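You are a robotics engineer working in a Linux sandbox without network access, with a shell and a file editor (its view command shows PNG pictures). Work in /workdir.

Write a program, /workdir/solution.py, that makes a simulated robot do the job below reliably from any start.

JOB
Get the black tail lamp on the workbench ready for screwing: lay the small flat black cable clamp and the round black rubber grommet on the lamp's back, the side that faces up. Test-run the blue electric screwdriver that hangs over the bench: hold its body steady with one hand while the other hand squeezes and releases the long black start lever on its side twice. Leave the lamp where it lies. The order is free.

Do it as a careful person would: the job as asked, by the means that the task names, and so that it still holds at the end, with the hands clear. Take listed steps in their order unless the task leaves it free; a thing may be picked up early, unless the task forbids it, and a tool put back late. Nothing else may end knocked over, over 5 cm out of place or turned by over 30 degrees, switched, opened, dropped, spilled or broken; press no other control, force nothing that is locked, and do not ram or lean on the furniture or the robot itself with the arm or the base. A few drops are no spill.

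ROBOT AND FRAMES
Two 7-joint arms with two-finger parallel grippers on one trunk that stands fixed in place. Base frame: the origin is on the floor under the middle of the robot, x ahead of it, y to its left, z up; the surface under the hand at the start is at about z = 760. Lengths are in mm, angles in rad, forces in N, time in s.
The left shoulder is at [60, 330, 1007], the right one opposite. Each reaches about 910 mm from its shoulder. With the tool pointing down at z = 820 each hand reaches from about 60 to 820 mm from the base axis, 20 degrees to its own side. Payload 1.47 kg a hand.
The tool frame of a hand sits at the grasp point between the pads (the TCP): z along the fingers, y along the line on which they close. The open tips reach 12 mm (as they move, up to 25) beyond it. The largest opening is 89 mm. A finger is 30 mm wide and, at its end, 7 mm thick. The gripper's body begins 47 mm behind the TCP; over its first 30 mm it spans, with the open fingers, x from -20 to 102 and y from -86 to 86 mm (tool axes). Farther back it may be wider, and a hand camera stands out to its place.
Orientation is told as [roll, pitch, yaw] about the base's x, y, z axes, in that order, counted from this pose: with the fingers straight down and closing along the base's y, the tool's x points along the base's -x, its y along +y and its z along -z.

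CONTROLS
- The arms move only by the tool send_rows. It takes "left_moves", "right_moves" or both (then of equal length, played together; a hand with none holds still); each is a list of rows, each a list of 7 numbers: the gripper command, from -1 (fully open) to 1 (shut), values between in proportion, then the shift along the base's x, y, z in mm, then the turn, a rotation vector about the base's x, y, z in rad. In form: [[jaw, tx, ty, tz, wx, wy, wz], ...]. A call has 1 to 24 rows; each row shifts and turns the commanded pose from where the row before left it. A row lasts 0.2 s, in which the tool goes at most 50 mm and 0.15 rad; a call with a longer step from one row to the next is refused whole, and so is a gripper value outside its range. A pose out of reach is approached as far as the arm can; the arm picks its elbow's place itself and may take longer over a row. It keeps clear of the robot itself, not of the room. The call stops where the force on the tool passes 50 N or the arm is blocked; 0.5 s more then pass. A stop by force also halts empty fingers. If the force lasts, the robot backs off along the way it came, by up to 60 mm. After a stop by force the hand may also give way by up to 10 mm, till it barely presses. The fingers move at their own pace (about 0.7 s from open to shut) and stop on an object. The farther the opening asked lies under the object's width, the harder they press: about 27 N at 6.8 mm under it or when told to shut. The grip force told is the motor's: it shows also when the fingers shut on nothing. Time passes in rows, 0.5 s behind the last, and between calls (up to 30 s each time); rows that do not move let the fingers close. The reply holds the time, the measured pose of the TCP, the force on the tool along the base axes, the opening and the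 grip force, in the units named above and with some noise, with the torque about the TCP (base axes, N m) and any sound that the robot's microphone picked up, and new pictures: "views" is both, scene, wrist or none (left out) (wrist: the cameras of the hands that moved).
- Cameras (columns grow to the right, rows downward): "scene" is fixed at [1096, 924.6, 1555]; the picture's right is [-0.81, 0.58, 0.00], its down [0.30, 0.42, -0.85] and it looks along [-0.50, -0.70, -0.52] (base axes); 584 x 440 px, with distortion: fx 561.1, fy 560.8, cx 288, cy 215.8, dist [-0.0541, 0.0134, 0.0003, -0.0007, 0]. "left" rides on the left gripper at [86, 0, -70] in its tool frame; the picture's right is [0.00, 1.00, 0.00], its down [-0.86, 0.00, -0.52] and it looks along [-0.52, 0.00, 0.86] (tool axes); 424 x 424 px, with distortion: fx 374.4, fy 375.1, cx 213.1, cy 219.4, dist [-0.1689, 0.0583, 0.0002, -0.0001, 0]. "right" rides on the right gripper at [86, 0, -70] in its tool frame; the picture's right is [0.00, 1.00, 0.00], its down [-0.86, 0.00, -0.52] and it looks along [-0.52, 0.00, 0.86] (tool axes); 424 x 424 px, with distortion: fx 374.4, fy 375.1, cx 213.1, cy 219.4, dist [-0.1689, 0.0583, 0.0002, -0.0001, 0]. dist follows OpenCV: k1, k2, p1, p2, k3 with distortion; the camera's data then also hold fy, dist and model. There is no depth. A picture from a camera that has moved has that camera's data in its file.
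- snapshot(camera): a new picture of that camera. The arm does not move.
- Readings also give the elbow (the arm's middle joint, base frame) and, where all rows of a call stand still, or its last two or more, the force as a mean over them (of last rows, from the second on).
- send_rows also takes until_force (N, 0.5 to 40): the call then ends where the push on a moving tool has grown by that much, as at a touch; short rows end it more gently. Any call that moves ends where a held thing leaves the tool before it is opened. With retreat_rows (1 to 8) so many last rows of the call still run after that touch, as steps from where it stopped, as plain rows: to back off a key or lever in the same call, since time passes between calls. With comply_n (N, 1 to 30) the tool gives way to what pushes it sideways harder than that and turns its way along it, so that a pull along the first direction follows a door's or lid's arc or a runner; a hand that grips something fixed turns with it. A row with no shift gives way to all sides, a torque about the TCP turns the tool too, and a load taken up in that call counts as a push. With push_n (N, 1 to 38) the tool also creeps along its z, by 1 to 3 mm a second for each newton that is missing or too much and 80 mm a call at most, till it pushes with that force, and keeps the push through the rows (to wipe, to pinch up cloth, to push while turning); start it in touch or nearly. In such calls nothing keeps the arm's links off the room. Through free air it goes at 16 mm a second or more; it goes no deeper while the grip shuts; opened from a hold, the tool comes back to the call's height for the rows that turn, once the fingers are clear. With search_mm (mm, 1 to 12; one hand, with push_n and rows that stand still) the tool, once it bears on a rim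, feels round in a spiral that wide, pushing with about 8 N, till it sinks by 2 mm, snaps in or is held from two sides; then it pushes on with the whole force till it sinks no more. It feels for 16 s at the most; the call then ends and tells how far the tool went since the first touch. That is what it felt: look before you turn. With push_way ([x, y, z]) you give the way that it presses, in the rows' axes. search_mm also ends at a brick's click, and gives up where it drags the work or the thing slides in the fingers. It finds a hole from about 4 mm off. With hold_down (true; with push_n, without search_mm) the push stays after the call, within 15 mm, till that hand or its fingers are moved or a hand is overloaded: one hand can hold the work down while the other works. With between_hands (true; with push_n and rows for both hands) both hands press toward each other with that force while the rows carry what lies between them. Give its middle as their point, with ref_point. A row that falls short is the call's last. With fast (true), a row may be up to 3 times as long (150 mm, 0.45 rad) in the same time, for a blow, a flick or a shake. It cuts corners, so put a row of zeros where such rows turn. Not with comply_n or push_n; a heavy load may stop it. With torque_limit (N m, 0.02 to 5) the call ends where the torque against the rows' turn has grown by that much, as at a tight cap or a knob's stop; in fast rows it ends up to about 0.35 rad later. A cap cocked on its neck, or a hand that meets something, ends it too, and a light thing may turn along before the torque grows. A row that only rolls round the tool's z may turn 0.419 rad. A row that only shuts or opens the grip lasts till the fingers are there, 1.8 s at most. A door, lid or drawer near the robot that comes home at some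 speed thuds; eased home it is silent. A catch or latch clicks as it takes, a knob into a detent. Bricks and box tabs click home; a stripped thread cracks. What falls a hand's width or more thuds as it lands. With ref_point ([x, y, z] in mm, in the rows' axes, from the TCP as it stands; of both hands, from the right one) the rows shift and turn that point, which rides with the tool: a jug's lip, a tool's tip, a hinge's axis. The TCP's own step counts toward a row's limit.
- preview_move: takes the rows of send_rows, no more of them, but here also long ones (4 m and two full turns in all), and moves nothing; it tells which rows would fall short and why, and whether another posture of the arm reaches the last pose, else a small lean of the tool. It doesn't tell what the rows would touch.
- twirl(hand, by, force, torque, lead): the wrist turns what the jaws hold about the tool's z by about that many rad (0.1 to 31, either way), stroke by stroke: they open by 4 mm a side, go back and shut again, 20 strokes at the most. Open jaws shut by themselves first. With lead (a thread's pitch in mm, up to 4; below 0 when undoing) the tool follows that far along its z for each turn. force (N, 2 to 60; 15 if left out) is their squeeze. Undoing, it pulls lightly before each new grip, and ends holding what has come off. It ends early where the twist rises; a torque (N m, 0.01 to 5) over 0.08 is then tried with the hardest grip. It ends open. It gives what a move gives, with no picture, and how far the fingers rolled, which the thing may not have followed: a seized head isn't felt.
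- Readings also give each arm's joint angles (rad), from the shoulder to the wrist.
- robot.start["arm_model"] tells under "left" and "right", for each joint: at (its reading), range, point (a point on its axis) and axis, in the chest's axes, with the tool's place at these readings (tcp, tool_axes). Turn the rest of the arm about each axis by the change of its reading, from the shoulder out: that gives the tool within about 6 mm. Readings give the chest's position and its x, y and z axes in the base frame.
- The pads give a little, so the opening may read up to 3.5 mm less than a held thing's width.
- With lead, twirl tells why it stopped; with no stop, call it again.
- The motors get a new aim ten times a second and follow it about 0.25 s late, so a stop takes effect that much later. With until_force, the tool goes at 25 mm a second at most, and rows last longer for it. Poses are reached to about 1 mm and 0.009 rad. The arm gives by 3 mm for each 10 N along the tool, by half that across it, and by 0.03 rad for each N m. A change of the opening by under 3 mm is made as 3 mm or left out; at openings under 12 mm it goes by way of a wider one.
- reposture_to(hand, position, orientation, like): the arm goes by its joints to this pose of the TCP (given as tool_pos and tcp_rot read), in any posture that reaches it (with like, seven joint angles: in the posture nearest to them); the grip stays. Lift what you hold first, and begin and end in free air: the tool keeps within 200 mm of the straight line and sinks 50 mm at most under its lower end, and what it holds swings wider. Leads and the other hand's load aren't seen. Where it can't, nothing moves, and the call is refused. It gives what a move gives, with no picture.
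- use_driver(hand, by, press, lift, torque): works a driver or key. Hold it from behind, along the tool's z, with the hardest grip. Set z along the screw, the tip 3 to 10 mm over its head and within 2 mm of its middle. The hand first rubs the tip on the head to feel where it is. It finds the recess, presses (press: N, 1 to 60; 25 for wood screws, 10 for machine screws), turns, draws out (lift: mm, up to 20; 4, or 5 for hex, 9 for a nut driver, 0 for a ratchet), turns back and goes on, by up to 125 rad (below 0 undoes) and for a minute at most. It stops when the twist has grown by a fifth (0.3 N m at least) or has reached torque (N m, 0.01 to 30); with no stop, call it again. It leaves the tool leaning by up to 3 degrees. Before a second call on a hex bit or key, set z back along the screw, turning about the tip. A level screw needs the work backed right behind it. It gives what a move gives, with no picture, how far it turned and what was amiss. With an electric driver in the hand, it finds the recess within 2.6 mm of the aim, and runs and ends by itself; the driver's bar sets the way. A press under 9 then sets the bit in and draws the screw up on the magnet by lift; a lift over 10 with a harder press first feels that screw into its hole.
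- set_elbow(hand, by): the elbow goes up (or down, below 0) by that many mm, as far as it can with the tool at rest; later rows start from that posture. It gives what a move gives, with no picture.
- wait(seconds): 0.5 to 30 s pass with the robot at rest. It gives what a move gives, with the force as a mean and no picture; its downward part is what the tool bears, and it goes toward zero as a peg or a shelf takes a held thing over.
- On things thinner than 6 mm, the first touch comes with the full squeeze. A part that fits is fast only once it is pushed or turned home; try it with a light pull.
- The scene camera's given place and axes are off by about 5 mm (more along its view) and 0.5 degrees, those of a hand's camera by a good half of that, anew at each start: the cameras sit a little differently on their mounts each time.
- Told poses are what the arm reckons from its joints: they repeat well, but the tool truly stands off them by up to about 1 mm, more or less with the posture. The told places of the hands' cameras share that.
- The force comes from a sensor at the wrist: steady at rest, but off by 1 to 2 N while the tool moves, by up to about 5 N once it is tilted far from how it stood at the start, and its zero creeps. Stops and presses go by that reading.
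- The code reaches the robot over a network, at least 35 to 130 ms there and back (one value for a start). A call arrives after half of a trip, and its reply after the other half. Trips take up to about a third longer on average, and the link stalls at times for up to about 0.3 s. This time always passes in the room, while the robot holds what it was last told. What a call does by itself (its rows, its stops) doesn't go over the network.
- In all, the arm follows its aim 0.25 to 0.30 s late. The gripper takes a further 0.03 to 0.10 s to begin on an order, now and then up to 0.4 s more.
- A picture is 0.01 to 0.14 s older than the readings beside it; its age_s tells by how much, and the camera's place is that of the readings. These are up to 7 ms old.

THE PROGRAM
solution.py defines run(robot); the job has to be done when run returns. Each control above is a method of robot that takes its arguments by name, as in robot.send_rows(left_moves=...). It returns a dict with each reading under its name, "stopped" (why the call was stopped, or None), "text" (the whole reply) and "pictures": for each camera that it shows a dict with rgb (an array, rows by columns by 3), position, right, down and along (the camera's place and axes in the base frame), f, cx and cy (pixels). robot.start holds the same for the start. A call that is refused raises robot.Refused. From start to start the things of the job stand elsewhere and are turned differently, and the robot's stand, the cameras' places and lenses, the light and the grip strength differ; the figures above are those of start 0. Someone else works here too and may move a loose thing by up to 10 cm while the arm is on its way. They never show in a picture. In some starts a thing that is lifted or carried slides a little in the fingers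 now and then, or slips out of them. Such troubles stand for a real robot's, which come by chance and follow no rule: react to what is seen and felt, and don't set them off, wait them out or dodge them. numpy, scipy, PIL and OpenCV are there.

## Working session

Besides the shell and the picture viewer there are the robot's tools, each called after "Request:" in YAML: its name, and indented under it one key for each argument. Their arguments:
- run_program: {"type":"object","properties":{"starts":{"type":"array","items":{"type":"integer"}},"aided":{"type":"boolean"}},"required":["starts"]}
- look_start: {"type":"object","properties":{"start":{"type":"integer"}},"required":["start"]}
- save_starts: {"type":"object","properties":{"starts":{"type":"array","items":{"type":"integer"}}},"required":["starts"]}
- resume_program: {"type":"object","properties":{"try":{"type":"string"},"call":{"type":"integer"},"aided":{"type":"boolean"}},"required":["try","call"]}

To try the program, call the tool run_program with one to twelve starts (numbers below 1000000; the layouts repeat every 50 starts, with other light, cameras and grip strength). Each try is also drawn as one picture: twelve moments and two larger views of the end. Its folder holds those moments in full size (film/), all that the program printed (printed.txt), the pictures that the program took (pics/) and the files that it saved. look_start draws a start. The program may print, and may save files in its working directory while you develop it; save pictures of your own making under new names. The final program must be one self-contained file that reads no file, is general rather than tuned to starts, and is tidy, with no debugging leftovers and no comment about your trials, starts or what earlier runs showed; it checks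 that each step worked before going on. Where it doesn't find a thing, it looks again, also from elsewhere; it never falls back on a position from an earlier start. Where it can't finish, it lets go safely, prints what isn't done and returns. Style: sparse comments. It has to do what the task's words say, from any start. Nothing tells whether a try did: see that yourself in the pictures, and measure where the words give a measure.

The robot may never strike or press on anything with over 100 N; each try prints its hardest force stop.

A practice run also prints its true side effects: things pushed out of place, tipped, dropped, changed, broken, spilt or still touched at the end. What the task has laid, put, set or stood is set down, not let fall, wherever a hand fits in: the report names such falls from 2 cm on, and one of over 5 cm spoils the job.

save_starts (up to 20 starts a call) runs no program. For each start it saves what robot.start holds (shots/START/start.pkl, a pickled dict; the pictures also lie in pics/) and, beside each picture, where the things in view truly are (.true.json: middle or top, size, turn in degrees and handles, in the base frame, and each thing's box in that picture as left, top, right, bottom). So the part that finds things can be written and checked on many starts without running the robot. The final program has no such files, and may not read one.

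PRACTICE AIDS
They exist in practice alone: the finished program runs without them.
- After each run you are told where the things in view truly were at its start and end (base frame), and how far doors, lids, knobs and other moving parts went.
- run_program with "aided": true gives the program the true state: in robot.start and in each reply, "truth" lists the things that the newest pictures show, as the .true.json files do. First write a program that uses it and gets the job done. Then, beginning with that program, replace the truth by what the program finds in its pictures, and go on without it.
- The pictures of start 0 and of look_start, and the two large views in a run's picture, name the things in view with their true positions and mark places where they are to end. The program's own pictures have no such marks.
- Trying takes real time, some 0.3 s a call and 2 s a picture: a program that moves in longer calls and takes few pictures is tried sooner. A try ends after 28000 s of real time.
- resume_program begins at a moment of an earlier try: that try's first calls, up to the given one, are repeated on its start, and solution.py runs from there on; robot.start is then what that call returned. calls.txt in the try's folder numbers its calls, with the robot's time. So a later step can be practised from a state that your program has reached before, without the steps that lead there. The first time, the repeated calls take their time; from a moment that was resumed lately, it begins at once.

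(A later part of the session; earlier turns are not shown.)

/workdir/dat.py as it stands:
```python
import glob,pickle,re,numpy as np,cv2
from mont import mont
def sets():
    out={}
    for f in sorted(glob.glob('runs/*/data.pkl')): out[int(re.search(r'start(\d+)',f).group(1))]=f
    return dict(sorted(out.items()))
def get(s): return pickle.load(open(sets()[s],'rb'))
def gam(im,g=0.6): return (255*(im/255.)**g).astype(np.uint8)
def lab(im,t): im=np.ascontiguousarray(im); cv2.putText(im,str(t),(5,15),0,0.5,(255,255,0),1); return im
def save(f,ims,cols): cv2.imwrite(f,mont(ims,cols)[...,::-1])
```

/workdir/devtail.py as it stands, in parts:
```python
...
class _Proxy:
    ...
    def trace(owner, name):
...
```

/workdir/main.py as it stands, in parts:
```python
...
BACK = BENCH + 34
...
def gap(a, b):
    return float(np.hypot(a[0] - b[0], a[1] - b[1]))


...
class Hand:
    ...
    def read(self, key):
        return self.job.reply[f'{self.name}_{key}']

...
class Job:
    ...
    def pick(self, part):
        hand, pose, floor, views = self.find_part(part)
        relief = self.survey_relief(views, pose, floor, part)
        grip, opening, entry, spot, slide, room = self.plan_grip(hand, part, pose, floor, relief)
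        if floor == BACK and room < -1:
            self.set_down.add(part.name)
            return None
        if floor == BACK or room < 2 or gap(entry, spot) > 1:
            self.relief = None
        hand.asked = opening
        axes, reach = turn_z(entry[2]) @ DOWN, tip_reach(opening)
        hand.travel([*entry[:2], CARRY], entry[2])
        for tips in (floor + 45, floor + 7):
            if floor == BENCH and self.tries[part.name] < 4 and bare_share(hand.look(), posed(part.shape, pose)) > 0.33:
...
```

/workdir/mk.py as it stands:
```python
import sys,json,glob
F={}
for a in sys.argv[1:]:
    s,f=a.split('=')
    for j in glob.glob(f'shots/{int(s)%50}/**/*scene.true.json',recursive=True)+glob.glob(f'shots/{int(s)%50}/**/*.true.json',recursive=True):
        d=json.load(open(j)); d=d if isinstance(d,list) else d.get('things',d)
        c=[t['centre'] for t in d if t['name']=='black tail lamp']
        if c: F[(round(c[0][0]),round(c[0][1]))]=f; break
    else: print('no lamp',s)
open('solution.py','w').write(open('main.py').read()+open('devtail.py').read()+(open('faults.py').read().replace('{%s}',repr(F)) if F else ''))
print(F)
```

Request:
run_program:
  starts: [29,31,12,25,16,9]
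  aided: true

```text
start 29: the program ran to its end; ended at 284 s after 167 calls; force stops 0; side effects: none; picture: runs/020_start29/film.png
truly, at the start (base frame, mm): rubber grommet middle [440.0, 285.0, 769.0], turned -103.0 degrees; black tail lamp middle [426.0, 150.0, 784.0], turned 152.0 degrees; black cable clamp middle [465.0, -136.0, 763.0], turned -15.0 degrees; electric screwdriver middle [733.0, 70.0, 944.0], turned -95.0 degrees; driver start lever middle [747.0, 57.0, 927.0], turned to -0.0 degrees (shut 0.0, open 4.0); lamp lead middle [457.0, 126.0, 800.0]; white connector middle [335.0, 80.0, 777.0], turned 160.0 degrees; connector latch middle [332.0, 74.0, 776.0], turned to -0.0 degrees (shut 0.0, open 4.0); round foam pad middle [597.0, 407.0, 762.0], turned -102.0 degrees; round foam pad middle [597.0, 424.0, 762.0], turned -102.0 degrees; round foam pad middle [614.0, 407.0, 762.0], turned -102.0 degrees; round foam pad middle [597.0, 441.0, 762.0], turned -102.0 degrees; direction switch middle [739.0, 86.0, 971.0], slid to 0.0 (shut 0.0, open 7.0); round foam pad middle [614.0, 424.0, 762.0], turned -102.0 degrees; green start button middle [220.0, 543.0, 767.0], slid to -0.0 (shut 0.0, open 4.0); round foam pad middle [597.0, 458.0, 762.0], turned -102.0 degrees
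truly, at the end (base frame, mm): rubber grommet middle [434.0, 118.0, 803.0], turned -40.0 degrees; black tail lamp middle [426.0, 150.0, 784.0], turned 152.0 degrees; black cable clamp middle [436.0, 152.0, 797.0], turned 135.0 degrees; electric screwdriver middle [734.0, 72.0, 944.0], turned -96.0 degrees; driver start lever middle [748.0, 59.0, 926.0], turned to -0.0 degrees (shut 0.0, open 4.0); green start button middle [220.0, 543.0, 767.0], slid to -0.0 (shut 0.0, open 4.0); red stop button middle [165.0, 543.0, 767.0], slid to -0.0 (shut 0.0, open 4.0); belt speed dial middle [95.0, 543.0, 769.0], turned to 0.0 degrees (shut 0.0, open 120.0)
truly, parts that move: driver start lever turns from 0 (shut) to 4 (open) degrees: -0 at the start, -0 to 4 on the way, -0 at the end; connector latch turns from 0 (shut) to 4 (open) degrees: -0 at the start, -0 to -0 on the way, -0 at the end; direction switch slides from 0 (shut) to 7 (open) mm: 0 at the start, 0 to 0 on the way, 0 at the end; green start button slides from 0 (shut) to 4 (open) mm: -0 at the start, -0 to -0 on the way, -0 at the end; torque ring turns from 0 (shut) to 180 (open) degrees: 90 at the start, 90 to 90 on the way, 90 at the end; driver bit turns from 0 (shut) to 360 (open) degrees: 0 at the start, 0 to 21239.8 on the way, 21239.8 at the end; red stop button slides from 0 (shut) to 4 (open) mm: -0 at the start, -0 to -0 on the way, -0 at the end; belt speed dial turns from 0 (shut) to 120 (open) degrees: 0 at the start, 0 to 0 on the way, 0 at the end
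fault drop clamp 0.3 64 0
Trouble: injected drop.
Done.

start 31: the program ran to its end; ended at 210 s after 119 calls; force stops 0; side effects: grommet was dropped, not set down; picture: runs/020_start31/film.png
truly, at the start (base frame, mm): rubber grommet middle [650.0, 164.0, 769.0], turned -32.0 degrees; black tail lamp middle [553.0, 45.0, 784.0], turned -3.0 degrees; black cable clamp middle [579.0, -309.0, 763.0], turned 162.0 degrees; electric screwdriver middle [783.0, 70.0, 944.0], turned -95.0 degrees; driver start lever middle [797.0, 57.0, 927.0], turned to -0.0 degrees (shut 0.0, open 4.0); lamp lead middle [541.0, 86.0, 800.0]; direction switch middle [789.0, 86.0, 971.0], slid to 0.0 (shut 0.0, open 7.0); white connector middle [630.0, 9.0, 776.0], turned -139.0 degrees; round foam pad middle [647.0, 407.0, 762.0], turned -102.0 degrees; torque ring middle [782.0, 68.0, 834.0], turned to 90.0 degrees (shut 0.0, open 180.0)
truly, at the end (base frame, mm): rubber grommet middle [553.0, 25.0, 803.0], turned -30.0 degrees; black tail lamp middle [553.0, 45.0, 784.0], turned -3.0 degrees; black cable clamp middle [536.0, 71.0, 797.0], turned -150.0 degrees; electric screwdriver middle [783.0, 70.0, 944.0], turned -95.0 degrees; driver start lever middle [796.0, 57.0, 927.0], turned to -0.0 degrees (shut 0.0, open 4.0)
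truly, parts that move: driver start lever turns from 0 (shut) to 4 (open) degrees: -0 at the start, -0 to 4 on the way, -0 at the end; direction switch slides from 0 (shut) to 7 (open) mm: 0 at the start, 0 to 0 on the way, 0 at the end; torque ring turns from 0 (shut) to 180 (open) degrees: 90 at the start, 90 to 90 on the way, 90 at the end; driver bit turns from 0 (shut) to 360 (open) degrees: 0 at the start, 0 to 22491 on the way, 22491 at the end; connector latch turns from 0 (shut) to 4 (open) degrees: -0 at the start, -0 to -0 on the way, -0 at the end; tool drawer slides from 0 (shut) to 270 (open) mm: 0 at the start, 0 to 0 on the way, 0 at the end; blue test button slides from 0 (shut) to 4 (open) mm: -0 at the start, -0 to -0 on the way, -0 at the end; tester switch turns from -12 (shut) to 12 (open) degrees: -12 at the start, -12 to -12 on the way, -12 at the end
fault drop grommet 1.0 0 0
Trouble: injected drop.
Done.

start 12: the program ran to its end; ended at 331 s after 173 calls; force stops 0; side effects: none; picture: runs/020_start12/film.png
truly, at the start (base frame, mm): rubber grommet middle [477.0, -126.0, 769.0], turned -59.0 degrees; black tail lamp middle [568.0, 190.0, 784.0], turned 2.0 degrees; black cable clamp middle [388.0, -280.0, 763.0], turned -44.0 degrees; electric screwdriver middle [733.0, 70.0, 944.0], turned -95.0 degrees; driver start lever middle [747.0, 57.0, 927.0], turned to -0.0 degrees (shut 0.0, open 4.0)
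truly, at the end (base frame, mm): rubber grommet middle [571.0, 177.0, 803.0], turned 52.0 degrees; black tail lamp middle [568.0, 190.0, 784.0], turned 2.0 degrees; black cable clamp middle [567.0, 210.0, 797.0], turned -75.0 degrees; electric screwdriver middle [733.0, 70.0, 944.0], turned -95.0 degrees; driver start lever middle [747.0, 57.0, 927.0], turned to -0.0 degrees (shut 0.0, open 4.0); green start button middle [220.0, 543.0, 767.0], slid to -0.0 (shut 0.0, open 4.0); red stop button middle [165.0, 543.0, 767.0], slid to -0.0 (shut 0.0, open 4.0); belt speed dial middle [95.0, 543.0, 769.0], turned to 0.0 degrees (shut 0.0, open 120.0)
truly, parts that move: driver start lever turns from 0 (shut) to 4 (open) degrees: -0 at the start, -0 to 4 on the way, -0 at the end; direction switch slides from 0 (shut) to 7 (open) mm: 0 at the start, 0 to 0 on the way, 0 at the end; torque ring turns from 0 (shut) to 180 (open) degrees: 90 at the start, 90 to 90 on the way, 90 at the end; driver bit turns from 0 (shut) to 360 (open) degrees: 0 at the start, 0 to 22073.9 on the way, 22073.9 at the end; green start button slides from 0 (shut) to 4 (open) mm: -0 at the start, -0 to -0 on the way, -0 at the end; red stop button slides from 0 (shut) to 4 (open) mm: -0 at the start, -0 to -0 on the way, -0 at the end; belt speed dial turns from 0 (shut) to 120 (open) degrees: 0 at the start, 0 to 0 on the way, 0 at the end; tool drawer slides from 0 (shut) to 270 (open) mm: 0 at the start, 0 to 0 on the way, 0 at the end
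fault relay
Done.

start 25: the program ran to its end; ended at 263 s after 156 calls; force stops 0; side effects: none; picture: runs/020_start25/film.png
truly, at the start (base frame, mm): rubber grommet middle [646.0, 165.0, 769.0], turned 180.0 degrees; black tail lamp middle [519.0, -178.0, 784.0], turned 34.0 degrees; black cable clamp middle [608.0, -304.0, 763.0], turned 44.0 degrees; electric screwdriver middle [783.0, 70.0, 944.0], turned -95.0 degrees; driver start lever middle [797.0, 57.0, 927.0], turned to -0.0 degrees (shut 0.0, open 4.0); lamp lead middle [525.0, -79.0, 795.0]; green start button middle [270.0, 543.0, 767.0], slid to -0.0 (shut 0.0, open 4.0); red stop button middle [215.0, 543.0, 767.0], slid to -0.0 (shut 0.0, open 4.0); white connector middle [663.0, -150.0, 776.0], turned -123.0 degrees; belt speed dial middle [145.0, 543.0, 769.0], turned to 0.0 degrees (shut 0.0, open 120.0)
truly, at the end (base frame, mm): rubber grommet middle [510.0, -193.0, 803.0], turned -132.0 degrees; black tail lamp middle [519.0, -178.0, 784.0], turned 34.0 degrees; black cable clamp middle [525.0, -167.0, 797.0], turned 60.0 degrees; electric screwdriver middle [783.0, 70.0, 944.0], turned -95.0 degrees; driver start lever middle [796.0, 57.0, 927.0], turned to -0.0 degrees (shut 0.0, open 4.0); green start button middle [270.0, 543.0, 767.0], slid to -0.0 (shut 0.0, open 4.0); red stop button middle [215.0, 543.0, 767.0], slid to -0.0 (shut 0.0, open 4.0); belt speed dial middle [145.0, 543.0, 769.0], turned to 0.0 degrees (shut 0.0, open 120.0)
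truly, parts that move: driver start lever turns from 0 (shut) to 4 (open) degrees: -0 at the start, -0 to 4 on the way, -0 at the end; green start button slides from 0 (shut) to 4 (open) mm: -0 at the start, -0 to -0 on the way, -0 at the end; red stop button slides from 0 (shut) to 4 (open) mm: -0 at the start, -0 to -0 on the way, -0 at the end; belt speed dial turns from 0 (shut) to 120 (open) degrees: 0 at the start, 0 to 0 on the way, 0 at the end; direction switch slides from 0 (shut) to 7 (open) mm: 0 at the start, 0 to 0 on the way, 0 at the end; torque ring turns from 0 (shut) to 180 (open) degrees: 90 at the start, 90 to 90 on the way, 90 at the end; driver bit turns from 0 (shut) to 360 (open) degrees: 0 at the start, 0 to 21656.9 on the way, 21656.9 at the end; connector latch turns from 0 (shut) to 4 (open) degrees: -0 at the start, -0 to -0 on the way, -0 at the end
fault staleguess
Done.

start 16: the program ran to its end; ended at 776 s after 468 calls; force stops 0; side effects: none; picture: runs/020_start16/film.png
truly, at the start (base frame, mm): rubber grommet middle [385.0, 120.0, 769.0], turned -1.0 degrees; black tail lamp middle [592.0, 125.0, 784.0], turned 92.0 degrees; black cable clamp middle [578.0, -192.0, 763.0], turned -103.0 degrees; electric screwdriver middle [733.0, 70.0, 944.0], turned -95.0 degrees; driver start lever middle [747.0, 57.0, 927.0], turned to -0.0 degrees (shut 0.0, open 4.0); connector latch middle [466.0, 127.0, 775.0], turned to -0.0 degrees (shut 0.0, open 4.0); white connector middle [473.0, 128.0, 776.0], turned 99.0 degrees; lamp lead middle [589.0, 90.0, 805.0]
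truly, at the end (base frame, mm): rubber grommet middle [738.0, 46.0, 769.0], turned -12.0 degrees; black tail lamp middle [592.0, 125.0, 784.0], turned 92.0 degrees; black cable clamp middle [605.0, 113.0, 797.0], turned 165.0 degrees; electric screwdriver middle [716.0, 62.0, 953.0], turned -105.0 degrees; driver start lever middle [726.0, 46.0, 935.0], turned to -0.0 degrees (shut 0.0, open 4.0); green start button middle [220.0, 543.0, 767.0], slid to -0.0 (shut 0.0, open 4.0); red stop button middle [165.0, 543.0, 767.0], slid to -0.0 (shut 0.0, open 4.0); belt speed dial middle [95.0, 543.0, 769.0], turned to 0.0 degrees (shut 0.0, open 120.0)
truly, parts that move: driver start lever turns from 0 (shut) to 4 (open) degrees: -0 at the start, -0 to 4 on the way, -0 at the end; connector latch turns from 0 (shut) to 4 (open) degrees: -0 at the start, -0 to -0 on the way, -0 at the end; direction switch slides from 0 (shut) to 7 (open) mm: 0 at the start, 0 to 0 on the way, 0 at the end; torque ring turns from 0 (shut) to 180 (open) degrees: 90 at the start, 90 to 90 on the way, 90 at the end; driver bit turns from 0 (shut) to 360 (open) degrees: 0 at the start, 0 to 19690.7 on the way, 19690.7 at the end; green start button slides from 0 (shut) to 4 (open) mm: -0 at the start, -0 to -0 on the way, -0 at the end; red stop button slides from 0 (shut) to 4 (open) mm: -0 at the start, -0 to -0 on the way, -0 at the end; belt speed dial turns from 0 (shut) to 120 (open) degrees: 0 at the start, 0 to 0 on the way, 0 at the end
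fault drop grommet 0.5 -70 20
Trouble: injected drop.
Trouble: the left arm fell short of [726.  37. 900.].
Trouble: the left arm fell short of [728.  42. 900.].
Trouble: the left arm fell short of [728.  43. 900.].
Trouble: the left arm fell short of [728.  45. 900.].
Trouble: the left arm fell short of [729.  43. 900.].
Trouble: the left arm fell short of [729.  45. 900.].
Trouble: the left arm fell short of [734.  44. 900.].
Trouble: the left arm fell short of [734.  44. 900.].
Trouble: the left arm fell short of [738.  49. 900.].
Trouble: the left arm fell short of [733.  44. 900.].
Not done: the rubber grommet is not seen on the lamp.

start 9: the program ran to its end; ended at 288 s after 159 calls; force stops 0; side effects: none; picture: runs/020_start9/film.png
truly, at the start (base frame, mm): rubber grommet middle [468.0, 153.0, 769.0], turned -75.0 degrees; black tail lamp middle [523.0, -76.0, 784.0], turned 8.0 degrees; black cable clamp middle [545.0, -328.0, 763.0], turned -66.0 degrees; electric screwdriver middle [783.0, 120.0, 944.0], turned -95.0 degrees; driver start lever middle [797.0, 108.0, 927.0], turned to -0.0 degrees (shut 0.0, open 4.0); lamp lead middle [515.0, -23.0, 802.0]; white connector middle [661.0, 21.0, 776.0], turned -75.0 degrees
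truly, at the end (base frame, mm): rubber grommet middle [533.0, -99.0, 803.0], turned 53.0 degrees; black tail lamp middle [523.0, -76.0, 784.0], turned 8.0 degrees; black cable clamp middle [498.0, -48.0, 797.0], turned 15.0 degrees; electric screwdriver middle [784.0, 121.0, 944.0], turned -95.0 degrees; driver start lever middle [797.0, 108.0, 926.0], turned to -0.0 degrees (shut 0.0, open 4.0); green start button middle [270.0, 593.0, 767.0], slid to -0.0 (shut 0.0, open 4.0); red stop button middle [215.0, 593.0, 767.0], slid to -0.0 (shut 0.0, open 4.0); belt speed dial middle [145.0, 593.0, 769.0], turned to 0.0 degrees (shut 0.0, open 120.0)
truly, parts that move: driver start lever turns from 0 (shut) to 4 (open) degrees: -0 at the start, -0 to 4 on the way, -0 at the end; torque ring turns from 0 (shut) to 180 (open) degrees: 90 at the start, 90 to 90 on the way, 90 at the end; direction switch slides from 0 (shut) to 7 (open) mm: 0 at the start, 0 to 0 on the way, 0 at the end; driver bit turns from 0 (shut) to 360 (open) degrees: 0 at the start, 0 to 21776 on the way, 21776 at the end; green start button slides from 0 (shut) to 4 (open) mm: -0 at the start, -0 to -0 on the way, -0 at the end; red stop button slides from 0 (shut) to 4 (open) mm: -0 at the start, -0 to -0 on the way, -0 at the end; belt speed dial turns from 0 (shut) to 120 (open) degrees: 0 at the start, 0 to 0 on the way, 0 at the end; blue test button slides from 0 (shut) to 4 (open) mm: -0 at the start, -0 to -0 on the way, -0 at the end
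fault drop clamp 1.0 0 0
Trouble: injected drop.
Done.
```

```bash
cd /workdir && grep -E 'plan_grip|plan_spot|spot_on_back|RAISED' runs/020_start31/trace.txt | cut -c1-170; python - <<'E'
from lv import *
import re
for r in sorted(glob.glob('runs/*')):
    try: tr=open(r+'/trace.txt').read()
    except: continue
    out=[]
    sv=None
    for l in tr.split('\n'):
        m=re.match(r'spot_part \[(.*?)\] \(\(\[(.*?)\]',l)
        if m:
            p=np.array([float(x) for x in m.group(2).split(',')])
            if len(m.group(1).split(','))==2: sv=p
            elif sv is not None: out.append(round(gap(p,sv))); sv=None
    if out and max(out)>9: print(r,out)
E
```

```text
plan_grip [] ((1.57 11 0.80 (4 8 13 18)) 25 [579.54, -307.23, -1.89] [579.54, -307.23, -1.89] 0.00 29.57) 
plan_spot [] ([534.82, 71.63, -1.05] 3.47) 
spot_on_back [21, 22, 23, 24, 25, 26] ([537.16, 72.09, 6.8] 2.11) 
plan_grip [] ((0.26 28 3.00 (3 6)) 42 [649.59, 164.16, 0.19] [649.59, 164.16, 0.19] 0.00 35.45) 
plan_spot [] ([552.53, 24.85, 2.09] 3.19) 
put RAISED Trouble('injected drop')
spot_on_back [33, 34, 35, 36, 37, 38] ([535.87, 71.74, 6.81] 2.79) 
spot_on_back [33, 34, 35, 36, 37, 38] ([553.21, 26.08, 6.25] 1.54) 
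plan_grip [] ((2.09 28 3.00 (3 6)) 42 [560.23, 12.82, 2.06] [554.62, 23.42, 2.06] 3.00 -4.12) 
runs/008_start25 [4, 10]
```

```bash
cd /workdir && python - <<'E'
s=open('main.py').read()
s=s.replace('''        if floor == BACK and room < -1:
''','''        if floor == BACK and (room < -15 or self.tries[part.name] > 4):  # out of the fingers' reach, but on the lamp
''')
open('main.py','w').write(s)
E
python mk.py "31=drop grommet 1.0 0 0" "5=drop grommet 1.0 0 0" "29=drop grommet 0.9 0 0" "6=drop clamp 0.95 0 0"
```

```text
{(553, 45): 'drop grommet 1.0 0 0', (429, 1): 'drop grommet 1.0 0 0', (426, 150): 'drop grommet 0.9 0 0', (592, -41): 'drop clamp 0.95 0 0'}
```

Request:
run_program:
  starts: [31,5,29,6]
  aided: true

```text
start 31: the program ran to its end; ended at 290 s after 160 calls; force stops 0; side effects: grommet was dropped, not set down; picture: runs/021_start31/film.png
truly, at the start (base frame, mm): rubber grommet middle [650.0, 164.0, 769.0], turned -32.0 degrees; black tail lamp middle [553.0, 45.0, 784.0], turned -3.0 degrees; black cable clamp middle [579.0, -309.0, 763.0], turned 162.0 degrees; electric screwdriver middle [783.0, 70.0, 944.0], turned -95.0 degrees; driver start lever middle [797.0, 57.0, 927.0], turned to -0.0 degrees (shut 0.0, open 4.0); lamp lead middle [541.0, 86.0, 800.0]; direction switch middle [789.0, 86.0, 971.0], slid to 0.0 (shut 0.0, open 7.0); white connector middle [630.0, 9.0, 776.0], turned -139.0 degrees; round foam pad middle [647.0, 407.0, 762.0], turned -102.0 degrees; torque ring middle [782.0, 68.0, 834.0], turned to 90.0 degrees (shut 0.0, open 180.0)
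truly, at the end (base frame, mm): rubber grommet middle [554.0, 22.0, 803.0], turned -8.0 degrees; black tail lamp middle [553.0, 42.0, 784.0], turned -3.0 degrees; black cable clamp middle [538.0, 68.0, 797.0], turned -150.0 degrees; electric screwdriver middle [783.0, 70.0, 945.0], turned -94.0 degrees; driver start lever middle [796.0, 57.0, 927.0], turned to -0.0 degrees (shut 0.0, open 4.0)
truly, parts that move: driver start lever turns from 0 (shut) to 4 (open) degrees: -0 at the start, -0 to 4 on the way, -0 at the end; direction switch slides from 0 (shut) to 7 (open) mm: 0 at the start, 0 to 0 on the way, 0 at the end; torque ring turns from 0 (shut) to 180 (open) degrees: 90 at the start, 90 to 90 on the way, 90 at the end; driver bit turns from 0 (shut) to 360 (open) degrees: 0 at the start, 0 to 22848.5 on the way, 22848.5 at the end; connector latch turns from 0 (shut) to 4 (open) degrees: -0 at the start, -0 to -0 on the way, -0 at the end; tool drawer slides from 0 (shut) to 270 (open) mm: 0 at the start, 0 to 0 on the way, 0 at the end; blue test button slides from 0 (shut) to 4 (open) mm: -0 at the start, -0 to -0 on the way, -0 at the end; tester switch turns from -12 (shut) to 12 (open) degrees: -12 at the start, -12 to -12 on the way, -12 at the end
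fault drop grommet 1.0 0 0
Trouble: injected drop.
Done.

start 5: the program ran to its end; ended at 918 s after 566 calls; force stops 0; side effects: grommet was dropped, not set down; picture: runs/021_start5/film.png
truly, at the start (base frame, mm): rubber grommet middle [398.0, 222.0, 769.0], turned 154.0 degrees; black tail lamp middle [429.0, 1.0, 784.0], turned 37.0 degrees; black cable clamp middle [403.0, -167.0, 763.0], turned 28.0 degrees; electric screwdriver middle [733.0, 70.0, 944.0], turned -95.0 degrees; driver start lever middle [747.0, 57.0, 927.0], turned to -0.0 degrees (shut 0.0, open 4.0); lamp lead middle [419.0, 13.0, 812.0]; white connector middle [548.0, 47.0, 775.0], turned -78.0 degrees; blue parts tray middle [685.0, -285.0, 774.0], turned -90.0 degrees
truly, at the end (base frame, mm): rubber grommet middle [406.0, -3.0, 806.0], turned 170.0 degrees; black tail lamp middle [429.0, 1.0, 784.0], turned 37.0 degrees; black cable clamp middle [394.0, 16.0, 797.0], turned 0.0 degrees; electric screwdriver middle [732.0, 70.0, 944.0], turned -95.0 degrees; driver start lever middle [746.0, 57.0, 926.0], turned to -0.0 degrees (shut 0.0, open 4.0); green start button middle [220.0, 543.0, 767.0], slid to -0.0 (shut 0.0, open 4.0); red stop button middle [165.0, 543.0, 767.0], slid to -0.0 (shut 0.0, open 4.0); belt speed dial middle [95.0, 543.0, 769.0], turned to 0.0 degrees (shut 0.0, open 120.0)
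truly, parts that move: driver start lever turns from 0 (shut) to 4 (open) degrees: -0 at the start, -0 to 4 on the way, -0 at the end; direction switch slides from 0 (shut) to 7 (open) mm: 0 at the start, 0 to 0 on the way, 0 at the end; torque ring turns from 0 (shut) to 180 (open) degrees: 90 at the start, 90 to 90 on the way, 90 at the end; driver bit turns from 0 (shut) to 360 (open) degrees: 0 at the start, 0 to 22073.9 on the way, 22073.9 at the end; green start button slides from 0 (shut) to 4 (open) mm: -0 at the start, -0 to -0 on the way, -0 at the end; red stop button slides from 0 (shut) to 4 (open) mm: -0 at the start, -0 to -0 on the way, -0 at the end; belt speed dial turns from 0 (shut) to 120 (open) degrees: 0 at the start, 0 to 0 on the way, 0 at the end; connector latch turns from 0 (shut) to 4 (open) degrees: -0 at the start, -0 to -0 on the way, -0 at the end
fault drop grommet 1.0 0 0
Trouble: injected drop.
Trouble: the cable clamp was not found.
Trouble: the fingers came down on something beside the cable clamp.
Trouble: the fingers came down on something beside the rubber grommet.
Trouble: the fingers came down on something beside the rubber grommet.
Trouble: the cable clamp was not found.
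Trouble: the cable clamp was not found.
Trouble: the cable clamp was not found.
Trouble: the fingers came down on something beside the rubber grommet.
Trouble: the cable clamp was not found.
Not done: the cable clamp is not seen on the lamp.

start 29: the program ran to its end; ended at 300 s after 177 calls; force stops 0; side effects: none; picture: runs/021_start29/film.png
truly, at the start (base frame, mm): rubber grommet middle [440.0, 285.0, 769.0], turned -103.0 degrees; black tail lamp middle [426.0, 150.0, 784.0], turned 152.0 degrees; black cable clamp middle [465.0, -136.0, 763.0], turned -15.0 degrees; electric screwdriver middle [733.0, 70.0, 944.0], turned -95.0 degrees; driver start lever middle [747.0, 57.0, 927.0], turned to -0.0 degrees (shut 0.0, open 4.0); lamp lead middle [457.0, 126.0, 800.0]; white connector middle [335.0, 80.0, 777.0], turned 160.0 degrees; connector latch middle [332.0, 74.0, 776.0], turned to -0.0 degrees (shut 0.0, open 4.0); round foam pad middle [597.0, 407.0, 762.0], turned -102.0 degrees; round foam pad middle [597.0, 424.0, 762.0], turned -102.0 degrees; round foam pad middle [614.0, 407.0, 762.0], turned -102.0 degrees; round foam pad middle [597.0, 441.0, 762.0], turned -102.0 degrees; direction switch middle [739.0, 86.0, 971.0], slid to 0.0 (shut 0.0, open 7.0); round foam pad middle [614.0, 424.0, 762.0], turned -102.0 degrees; green start button middle [220.0, 543.0, 767.0], slid to -0.0 (shut 0.0, open 4.0); round foam pad middle [597.0, 458.0, 762.0], turned -102.0 degrees
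truly, at the end (base frame, mm): rubber grommet middle [443.0, 135.0, 806.0], turned -49.0 degrees; black tail lamp middle [426.0, 150.0, 784.0], turned 152.0 degrees; black cable clamp middle [425.0, 123.0, 797.0], turned 44.0 degrees; electric screwdriver middle [733.0, 70.0, 944.0], turned -95.0 degrees; driver start lever middle [746.0, 57.0, 927.0], turned to -0.0 degrees (shut 0.0, open 4.0); green start button middle [220.0, 543.0, 767.0], slid to -0.0 (shut 0.0, open 4.0); red stop button middle [165.0, 543.0, 767.0], slid to -0.0 (shut 0.0, open 4.0); belt speed dial middle [95.0, 543.0, 769.0], turned to 0.0 degrees (shut 0.0, open 120.0)
truly, parts that move: driver start lever turns from 0 (shut) to 4 (open) degrees: -0 at the start, -0 to 4 on the way, -0 at the end; connector latch turns from 0 (shut) to 4 (open) degrees: -0 at the start, -0 to -0 on the way, -0 at the end; direction switch slides from 0 (shut) to 7 (open) mm: 0 at the start, 0 to 0 on the way, 0 at the end; green start button slides from 0 (shut) to 4 (open) mm: -0 at the start, -0 to -0 on the way, -0 at the end; torque ring turns from 0 (shut) to 180 (open) degrees: 90 at the start, 90 to 90 on the way, 90 at the end; driver bit turns from 0 (shut) to 360 (open) degrees: 0 at the start, 0 to 22312.2 on the way, 22312.2 at the end; red stop button slides from 0 (shut) to 4 (open) mm: -0 at the start, -0 to -0 on the way, -0 at the end; belt speed dial turns from 0 (shut) to 120 (open) degrees: 0 at the start, 0 to 0 on the way, 0 at the end
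fault drop grommet 0.9 0 0
Trouble: injected drop.
Done.

start 6: the program ran to its end; ended at 2282 s after 1306 calls; force stops 0; side effects: none; picture: runs/021_start6/film.png
truly, at the start (base frame, mm): rubber grommet middle [432.0, 320.0, 769.0], turned -60.0 degrees; black tail lamp middle [592.0, -41.0, 784.0], turned -103.0 degrees; black cable clamp middle [468.0, -260.0, 763.0], turned -65.0 degrees; electric screwdriver middle [783.0, 120.0, 944.0], turned -95.0 degrees; driver start lever middle [797.0, 107.0, 927.0], turned to -0.0 degrees (shut 0.0, open 4.0); lamp lead middle [661.0, 15.0, 802.0]; torque ring middle [782.0, 118.0, 834.0], turned to 90.0 degrees (shut 0.0, open 180.0); driver bit middle [782.0, 117.0, 805.0], turned to 0.0 degrees (shut 0.0, open 360.0); white connector middle [687.0, -74.0, 776.0], turned 175.0 degrees
truly, at the end (base frame, mm): rubber grommet middle [575.0, -44.0, 803.0], turned -64.0 degrees; black tail lamp middle [592.0, -41.0, 784.0], turned -103.0 degrees; black cable clamp middle [712.0, 66.0, 767.0], turned -39.0 degrees; electric screwdriver middle [783.0, 123.0, 943.0], turned -98.0 degrees; driver start lever middle [796.0, 109.0, 925.0], turned to -0.0 degrees (shut 0.0, open 4.0); green start button middle [270.0, 593.0, 767.0], slid to -0.0 (shut 0.0, open 4.0); red stop button middle [215.0, 593.0, 767.0], slid to -0.0 (shut 0.0, open 4.0); belt speed dial middle [145.0, 593.0, 769.0], turned to 0.0 degrees (shut 0.0, open 120.0)
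truly, parts that move: driver start lever turns from 0 (shut) to 4 (open) degrees: -0 at the start, -0 to 4 on the way, -0 at the end; torque ring turns from 0 (shut) to 180 (open) degrees: 90 at the start, 90 to 90 on the way, 90 at the end; driver bit turns from 0 (shut) to 360 (open) degrees: 0 at the start, 0 to 21299.4 on the way, 21299.4 at the end; direction switch slides from 0 (shut) to 7 (open) mm: 0 at the start, 0 to 0 on the way, 0 at the end; green start button slides from 0 (shut) to 4 (open) mm: -0 at the start, -0 to -0 on the way, -0 at the end; red stop button slides from 0 (shut) to 4 (open) mm: -0 at the start, -0 to -0 on the way, -0 at the end; connector latch turns from 0 (shut) to 4 (open) degrees: -0 at the start, -0 to -0 on the way, -0 at the end; feeder switch turns from -12 (shut) to 12 (open) degrees: -12 at the start, -12 to -12 on the way, -12 at the end
fault drop clamp 0.95 0 0
Trouble: injected drop.
Trouble: the cable clamp was not found.
Trouble: the cable clamp was not found.
Trouble: the cable clamp was not found.
Trouble: the cable clamp was not found.
Trouble: the cable clamp was not found.
Trouble: the cable clamp was not found.
Trouble: the left arm fell short of [836. 101. 900.].
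Trouble: the left arm fell short of [830. 101. 900.].
Trouble: the left arm fell short of [831. 102. 900.].
Trouble: the cable clamp was not found.
Not done: the cable clamp is not seen on the lamp.
```

```bash
cd /workdir && for r in 31 29; do echo == $r; awk '/injected/{f=1} f' runs/021_start$r/trace.txt | grep -vE '^  view|uf- ' | sed -E 's/ q\[.*\] e\[[^]]*\]//' | cut -c1-150; done; grep TRUE runs/021_start{5,6}/trace.txt
```

```text
== 31
put RAISED Trouble('injected drop')
recover [] None 
spot_lamp [33, 34, 35, 36, 37, 38] (([552.81, 46.81, -0.04] 0.82) ([556.55, 49.82, 3.01] 0.41) ([321.86, -61.31, 1.5] 0.19) ([321.79, 168.43, 1.82] 0.
fit_lamp [33, 34, 35, 36, 37, 38] ([553.11, 46.7, -0.04] 0.69) [4.61, -0.32, 0.0]
spot_on_back [33, 34, 35, 36, 37, 38] ([536.56, 71.85, 0.52] 2.55) 
spot_on_back [33, 34, 35, 36, 37, 38] ([553.3, 25.68, -0.04] 1.55) 
inspect_lamp [] None 
plan_grip [] ((1.83 28 3.00 (3 6)) 42 [555.97, 13.98, 1.79] [553.3, 25.68, 1.79] 0.00 6.28) 
  #120 t215.0 l n8 uf8 p[556.6, 14.5, 862.1] F[-0.4, 0.5, 0.0] o42.4 g0.2  
  #121 t217.2 l n8 uf8 p[556.0, 13.1, 825.3] F[-0.1, 0.4, 0.2] o42.4 g0.1  
  #122 t219.2 l n11 uf3 p[556.2, 13.9, 821.7] F[-0.7, 0.4, 0.7] o42.4 g0.0 stopped in row 7 (left hand): the force on the tool changed by as much as w
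  #124 t221.5 l n4 uf8 p[553.2, 25.5, 825.5] F[-0.8, 0.0, 0.1] o42.4 g0.5  
pick [] left 
spot_lamp [39, 40, 41, 42, 43, 44] (([553.11, 44.08, -0.04] 0.89) ([556.72, 47.31, 3.0] 0.43) ([355.32, 126.14, 2.18] 0.19) ([366.26, -46.34, 2.11] 0.
fit_lamp [39, 40, 41, 42, 43, 44] ([553.57, 44.42, -0.04] 0.77) [4.64, -0.29, 0.0]
spot_on_back [39, 40, 41, 42, 43, 44] ([536.95, 69.04, 0.52] 2.49) 
inspect_lamp [] None 
plan_spot [] ([552.77, 22.43, 2.09] 3.17) 
lamp_stayed [] True 
  #142 t255.4 l n16 uf5 p[553.7, 22.0, 836.0] F[-0.7, 0.4, -0.2] o25.7 g28.6  
  #143 t258.5 l n21 uf2.5 p[553.8, 22.1, 825.9] F[-0.1, 0.2, 0.7] o25.7 g27.6 stopped in row 13 (left hand): the force on the tool changed by as much 
spot_lamp [46, 47, 48, 49, 50, 51] (([553.04, 44.56, -0.04] 0.83) ([556.67, 47.67, 3.01] 0.41) ([319.27, 196.97, 4.7] 0.41) ([320.69, 157.68, 1.67] 0.
fit_lamp [46, 47, 48, 49, 50, 51] ([553.32, 44.6, -0.04] 0.70) [4.68, 0.02, 0.0]
spot_on_back [46, 47, 48, 49, 50, 51] ([536.76, 69.26, 0.52] 2.56) 
spot_on_back [46, 47, 48, 49, 50, 51] ([554.03, 24.06, -0.04] 1.67) 
inspect_lamp [] None 
put [] None 
TRUE black tail lamp [553.0, 42.0, 784.0] -3.0 0
TRUE black cable clamp [538.0, 68.0, 797.0] -150.0 0
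TRUE rubber grommet [554.0, 22.0, 803.0] -8.0 0
== 29
put RAISED Trouble('injected drop')
recover [] None 
spot_lamp [33, 34, 35, 36, 37, 38] (([425.41, 150.22, 2.66] 1.11) ([427.78, 147.68, 5.97] 0.46) ([306.09, 302.56, 6.31] 0.32) ([305.83, -29.17, 0.02] 
fit_lamp [33, 34, 35, 36, 37, 38] ([425.44, 150.21, 2.66] 1.00) [2.67, -0.81, 0.0]
spot_on_back [33, 34, 35, 36, 37, 38] ([426.0, 124.47, 3.91] 2.40) 
spot_on_back [33, 34, 35, 36, 37, 38] ([459.45, 192.19, 2.66] 0.54) 
inspect_lamp [] None 
spot_part [39, 40, 41, 42] (([498.91, 103.08, 0.21] 0.79) ([420.13, 64.97, -0.01] 0.16) ([436.04, 225.36, 0.08] 0.14) ([423.7, 220.36, 0.06] 0.13)) 
fit_part [39, 40, 41, 42] ([498.93, 103.19, 0.25] 0.65) [2.5, -1.0, 0.0]
spot_part [43, 44, 45, 46] (([499.01, 102.77, -0.01] 0.81) ([420.64, 70.88, 0.2] 0.22) ([479.98, 188.61, -0.68] 0.17) ([476.01, 168.94, -0.04] 0.13)) 
fit_part [43, 44, 45, 46] ([499.13, 102.81, 0.0] 0.68) [2.62, -1.04, 0.0]
plan_grip [] ((1.31 28 3.00 (3 6)) 42 [500.67, 108.61, 1.31] [500.67, 108.61, 1.31] -6.00 -5.92) 
  #136 t230.2 l n15 uf8 p[500.2, 108.5, 828.2] F[0.1, -0.4, 0.4] o41.6 g0.1  
  #138 t232.5 l n8 uf8 p[500.5, 108.5, 790.4] F[-0.2, -0.4, 0.4] o41.6 g0.0  
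  #139 t234.1 l n10 uf3 p[501.0, 108.1, 788.2] F[-0.7, 0.0, 1.8] o41.6 g0.0 stopped in row 5 (left hand): the force on the tool changed by as much as 
pick [] left 
spot_lamp [49, 50, 51, 52, 53, 54] (([425.46, 150.06, 2.66] 1.13) ([426.76, 147.51, 5.95] 0.45) ([305.48, 289.41, 0.07] 0.35) ([305.89, 277.52, 3.07] 
fit_lamp [49, 50, 51, 52, 53, 54] ([425.36, 149.83, 2.66] 1.02) [2.63, -0.88, 0.0]
spot_on_back [49, 50, 51, 52, 53, 54] ([426.22, 124.54, 3.92] 2.49) 
inspect_lamp [] None 
plan_spot [] ([448.39, 137.76, 0.26] -2.52) 
lamp_stayed [] True 
  #159 t270.3 l n15 uf5 p[447.9, 137.8, 836.9] F[0.0, -0.2, 0.3] o24.8 g27.8  
  #160 t272.2 l n22 uf2.5 p[448.3, 137.5, 831.6] F[0.1, -0.2, 0.6] o24.8 g27.8 stopped in row 7 (left hand): the force on the tool changed by as much 
spot_lamp [56, 57, 58, 59, 60, 61] (([425.4, 150.13, 2.65] 1.10) ([427.23, 147.38, 5.97] 0.45) ([304.29, 298.31, 3.14] 0.32) ([305.9, 303.21, 6.32] 0.
fit_lamp [56, 57, 58, 59, 60, 61] ([425.38, 150.01, 2.65] 0.99) [2.86, -1.08, 0.0]
spot_on_back [56, 57, 58, 59, 60, 61] ([424.56, 123.86, 3.91] 2.39) 
spot_on_back [56, 57, 58, 59, 60, 61] ([441.19, 137.12, 2.65] 1.70) 
inspect_lamp [] None 
put [] None 
TRUE black tail lamp [426.0, 150.0, 784.0] 152.0 0
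TRUE black cable clamp [425.0, 123.0, 797.0] 44.0 0
TRUE rubber grommet [443.0, 135.0, 806.0] -49.0 14
runs/021_start5/trace.txt:TRUE black tail lamp [429.0, 1.0, 784.0] 37.0 0
runs/021_start5/trace.txt:TRUE black cable clamp [394.0, 16.0, 797.0] 0.0 0
runs/021_start5/trace.txt:TRUE rubber grommet [406.0, -3.0, 806.0] 170.0 12
runs/021_start6/trace.txt:TRUE black tail lamp [592.0, -41.0, 784.0] -103.0 0
runs/021_start6/trace.txt:TRUE black cable clamp [712.0, 66.0, 767.0] -39.0 156
runs/021_start6/trace.txt:TRUE rubber grommet [575.0, -44.0, 803.0] -64.0 0
```

```bash
cd /workdir && python mk.py
```

```text
{}
```

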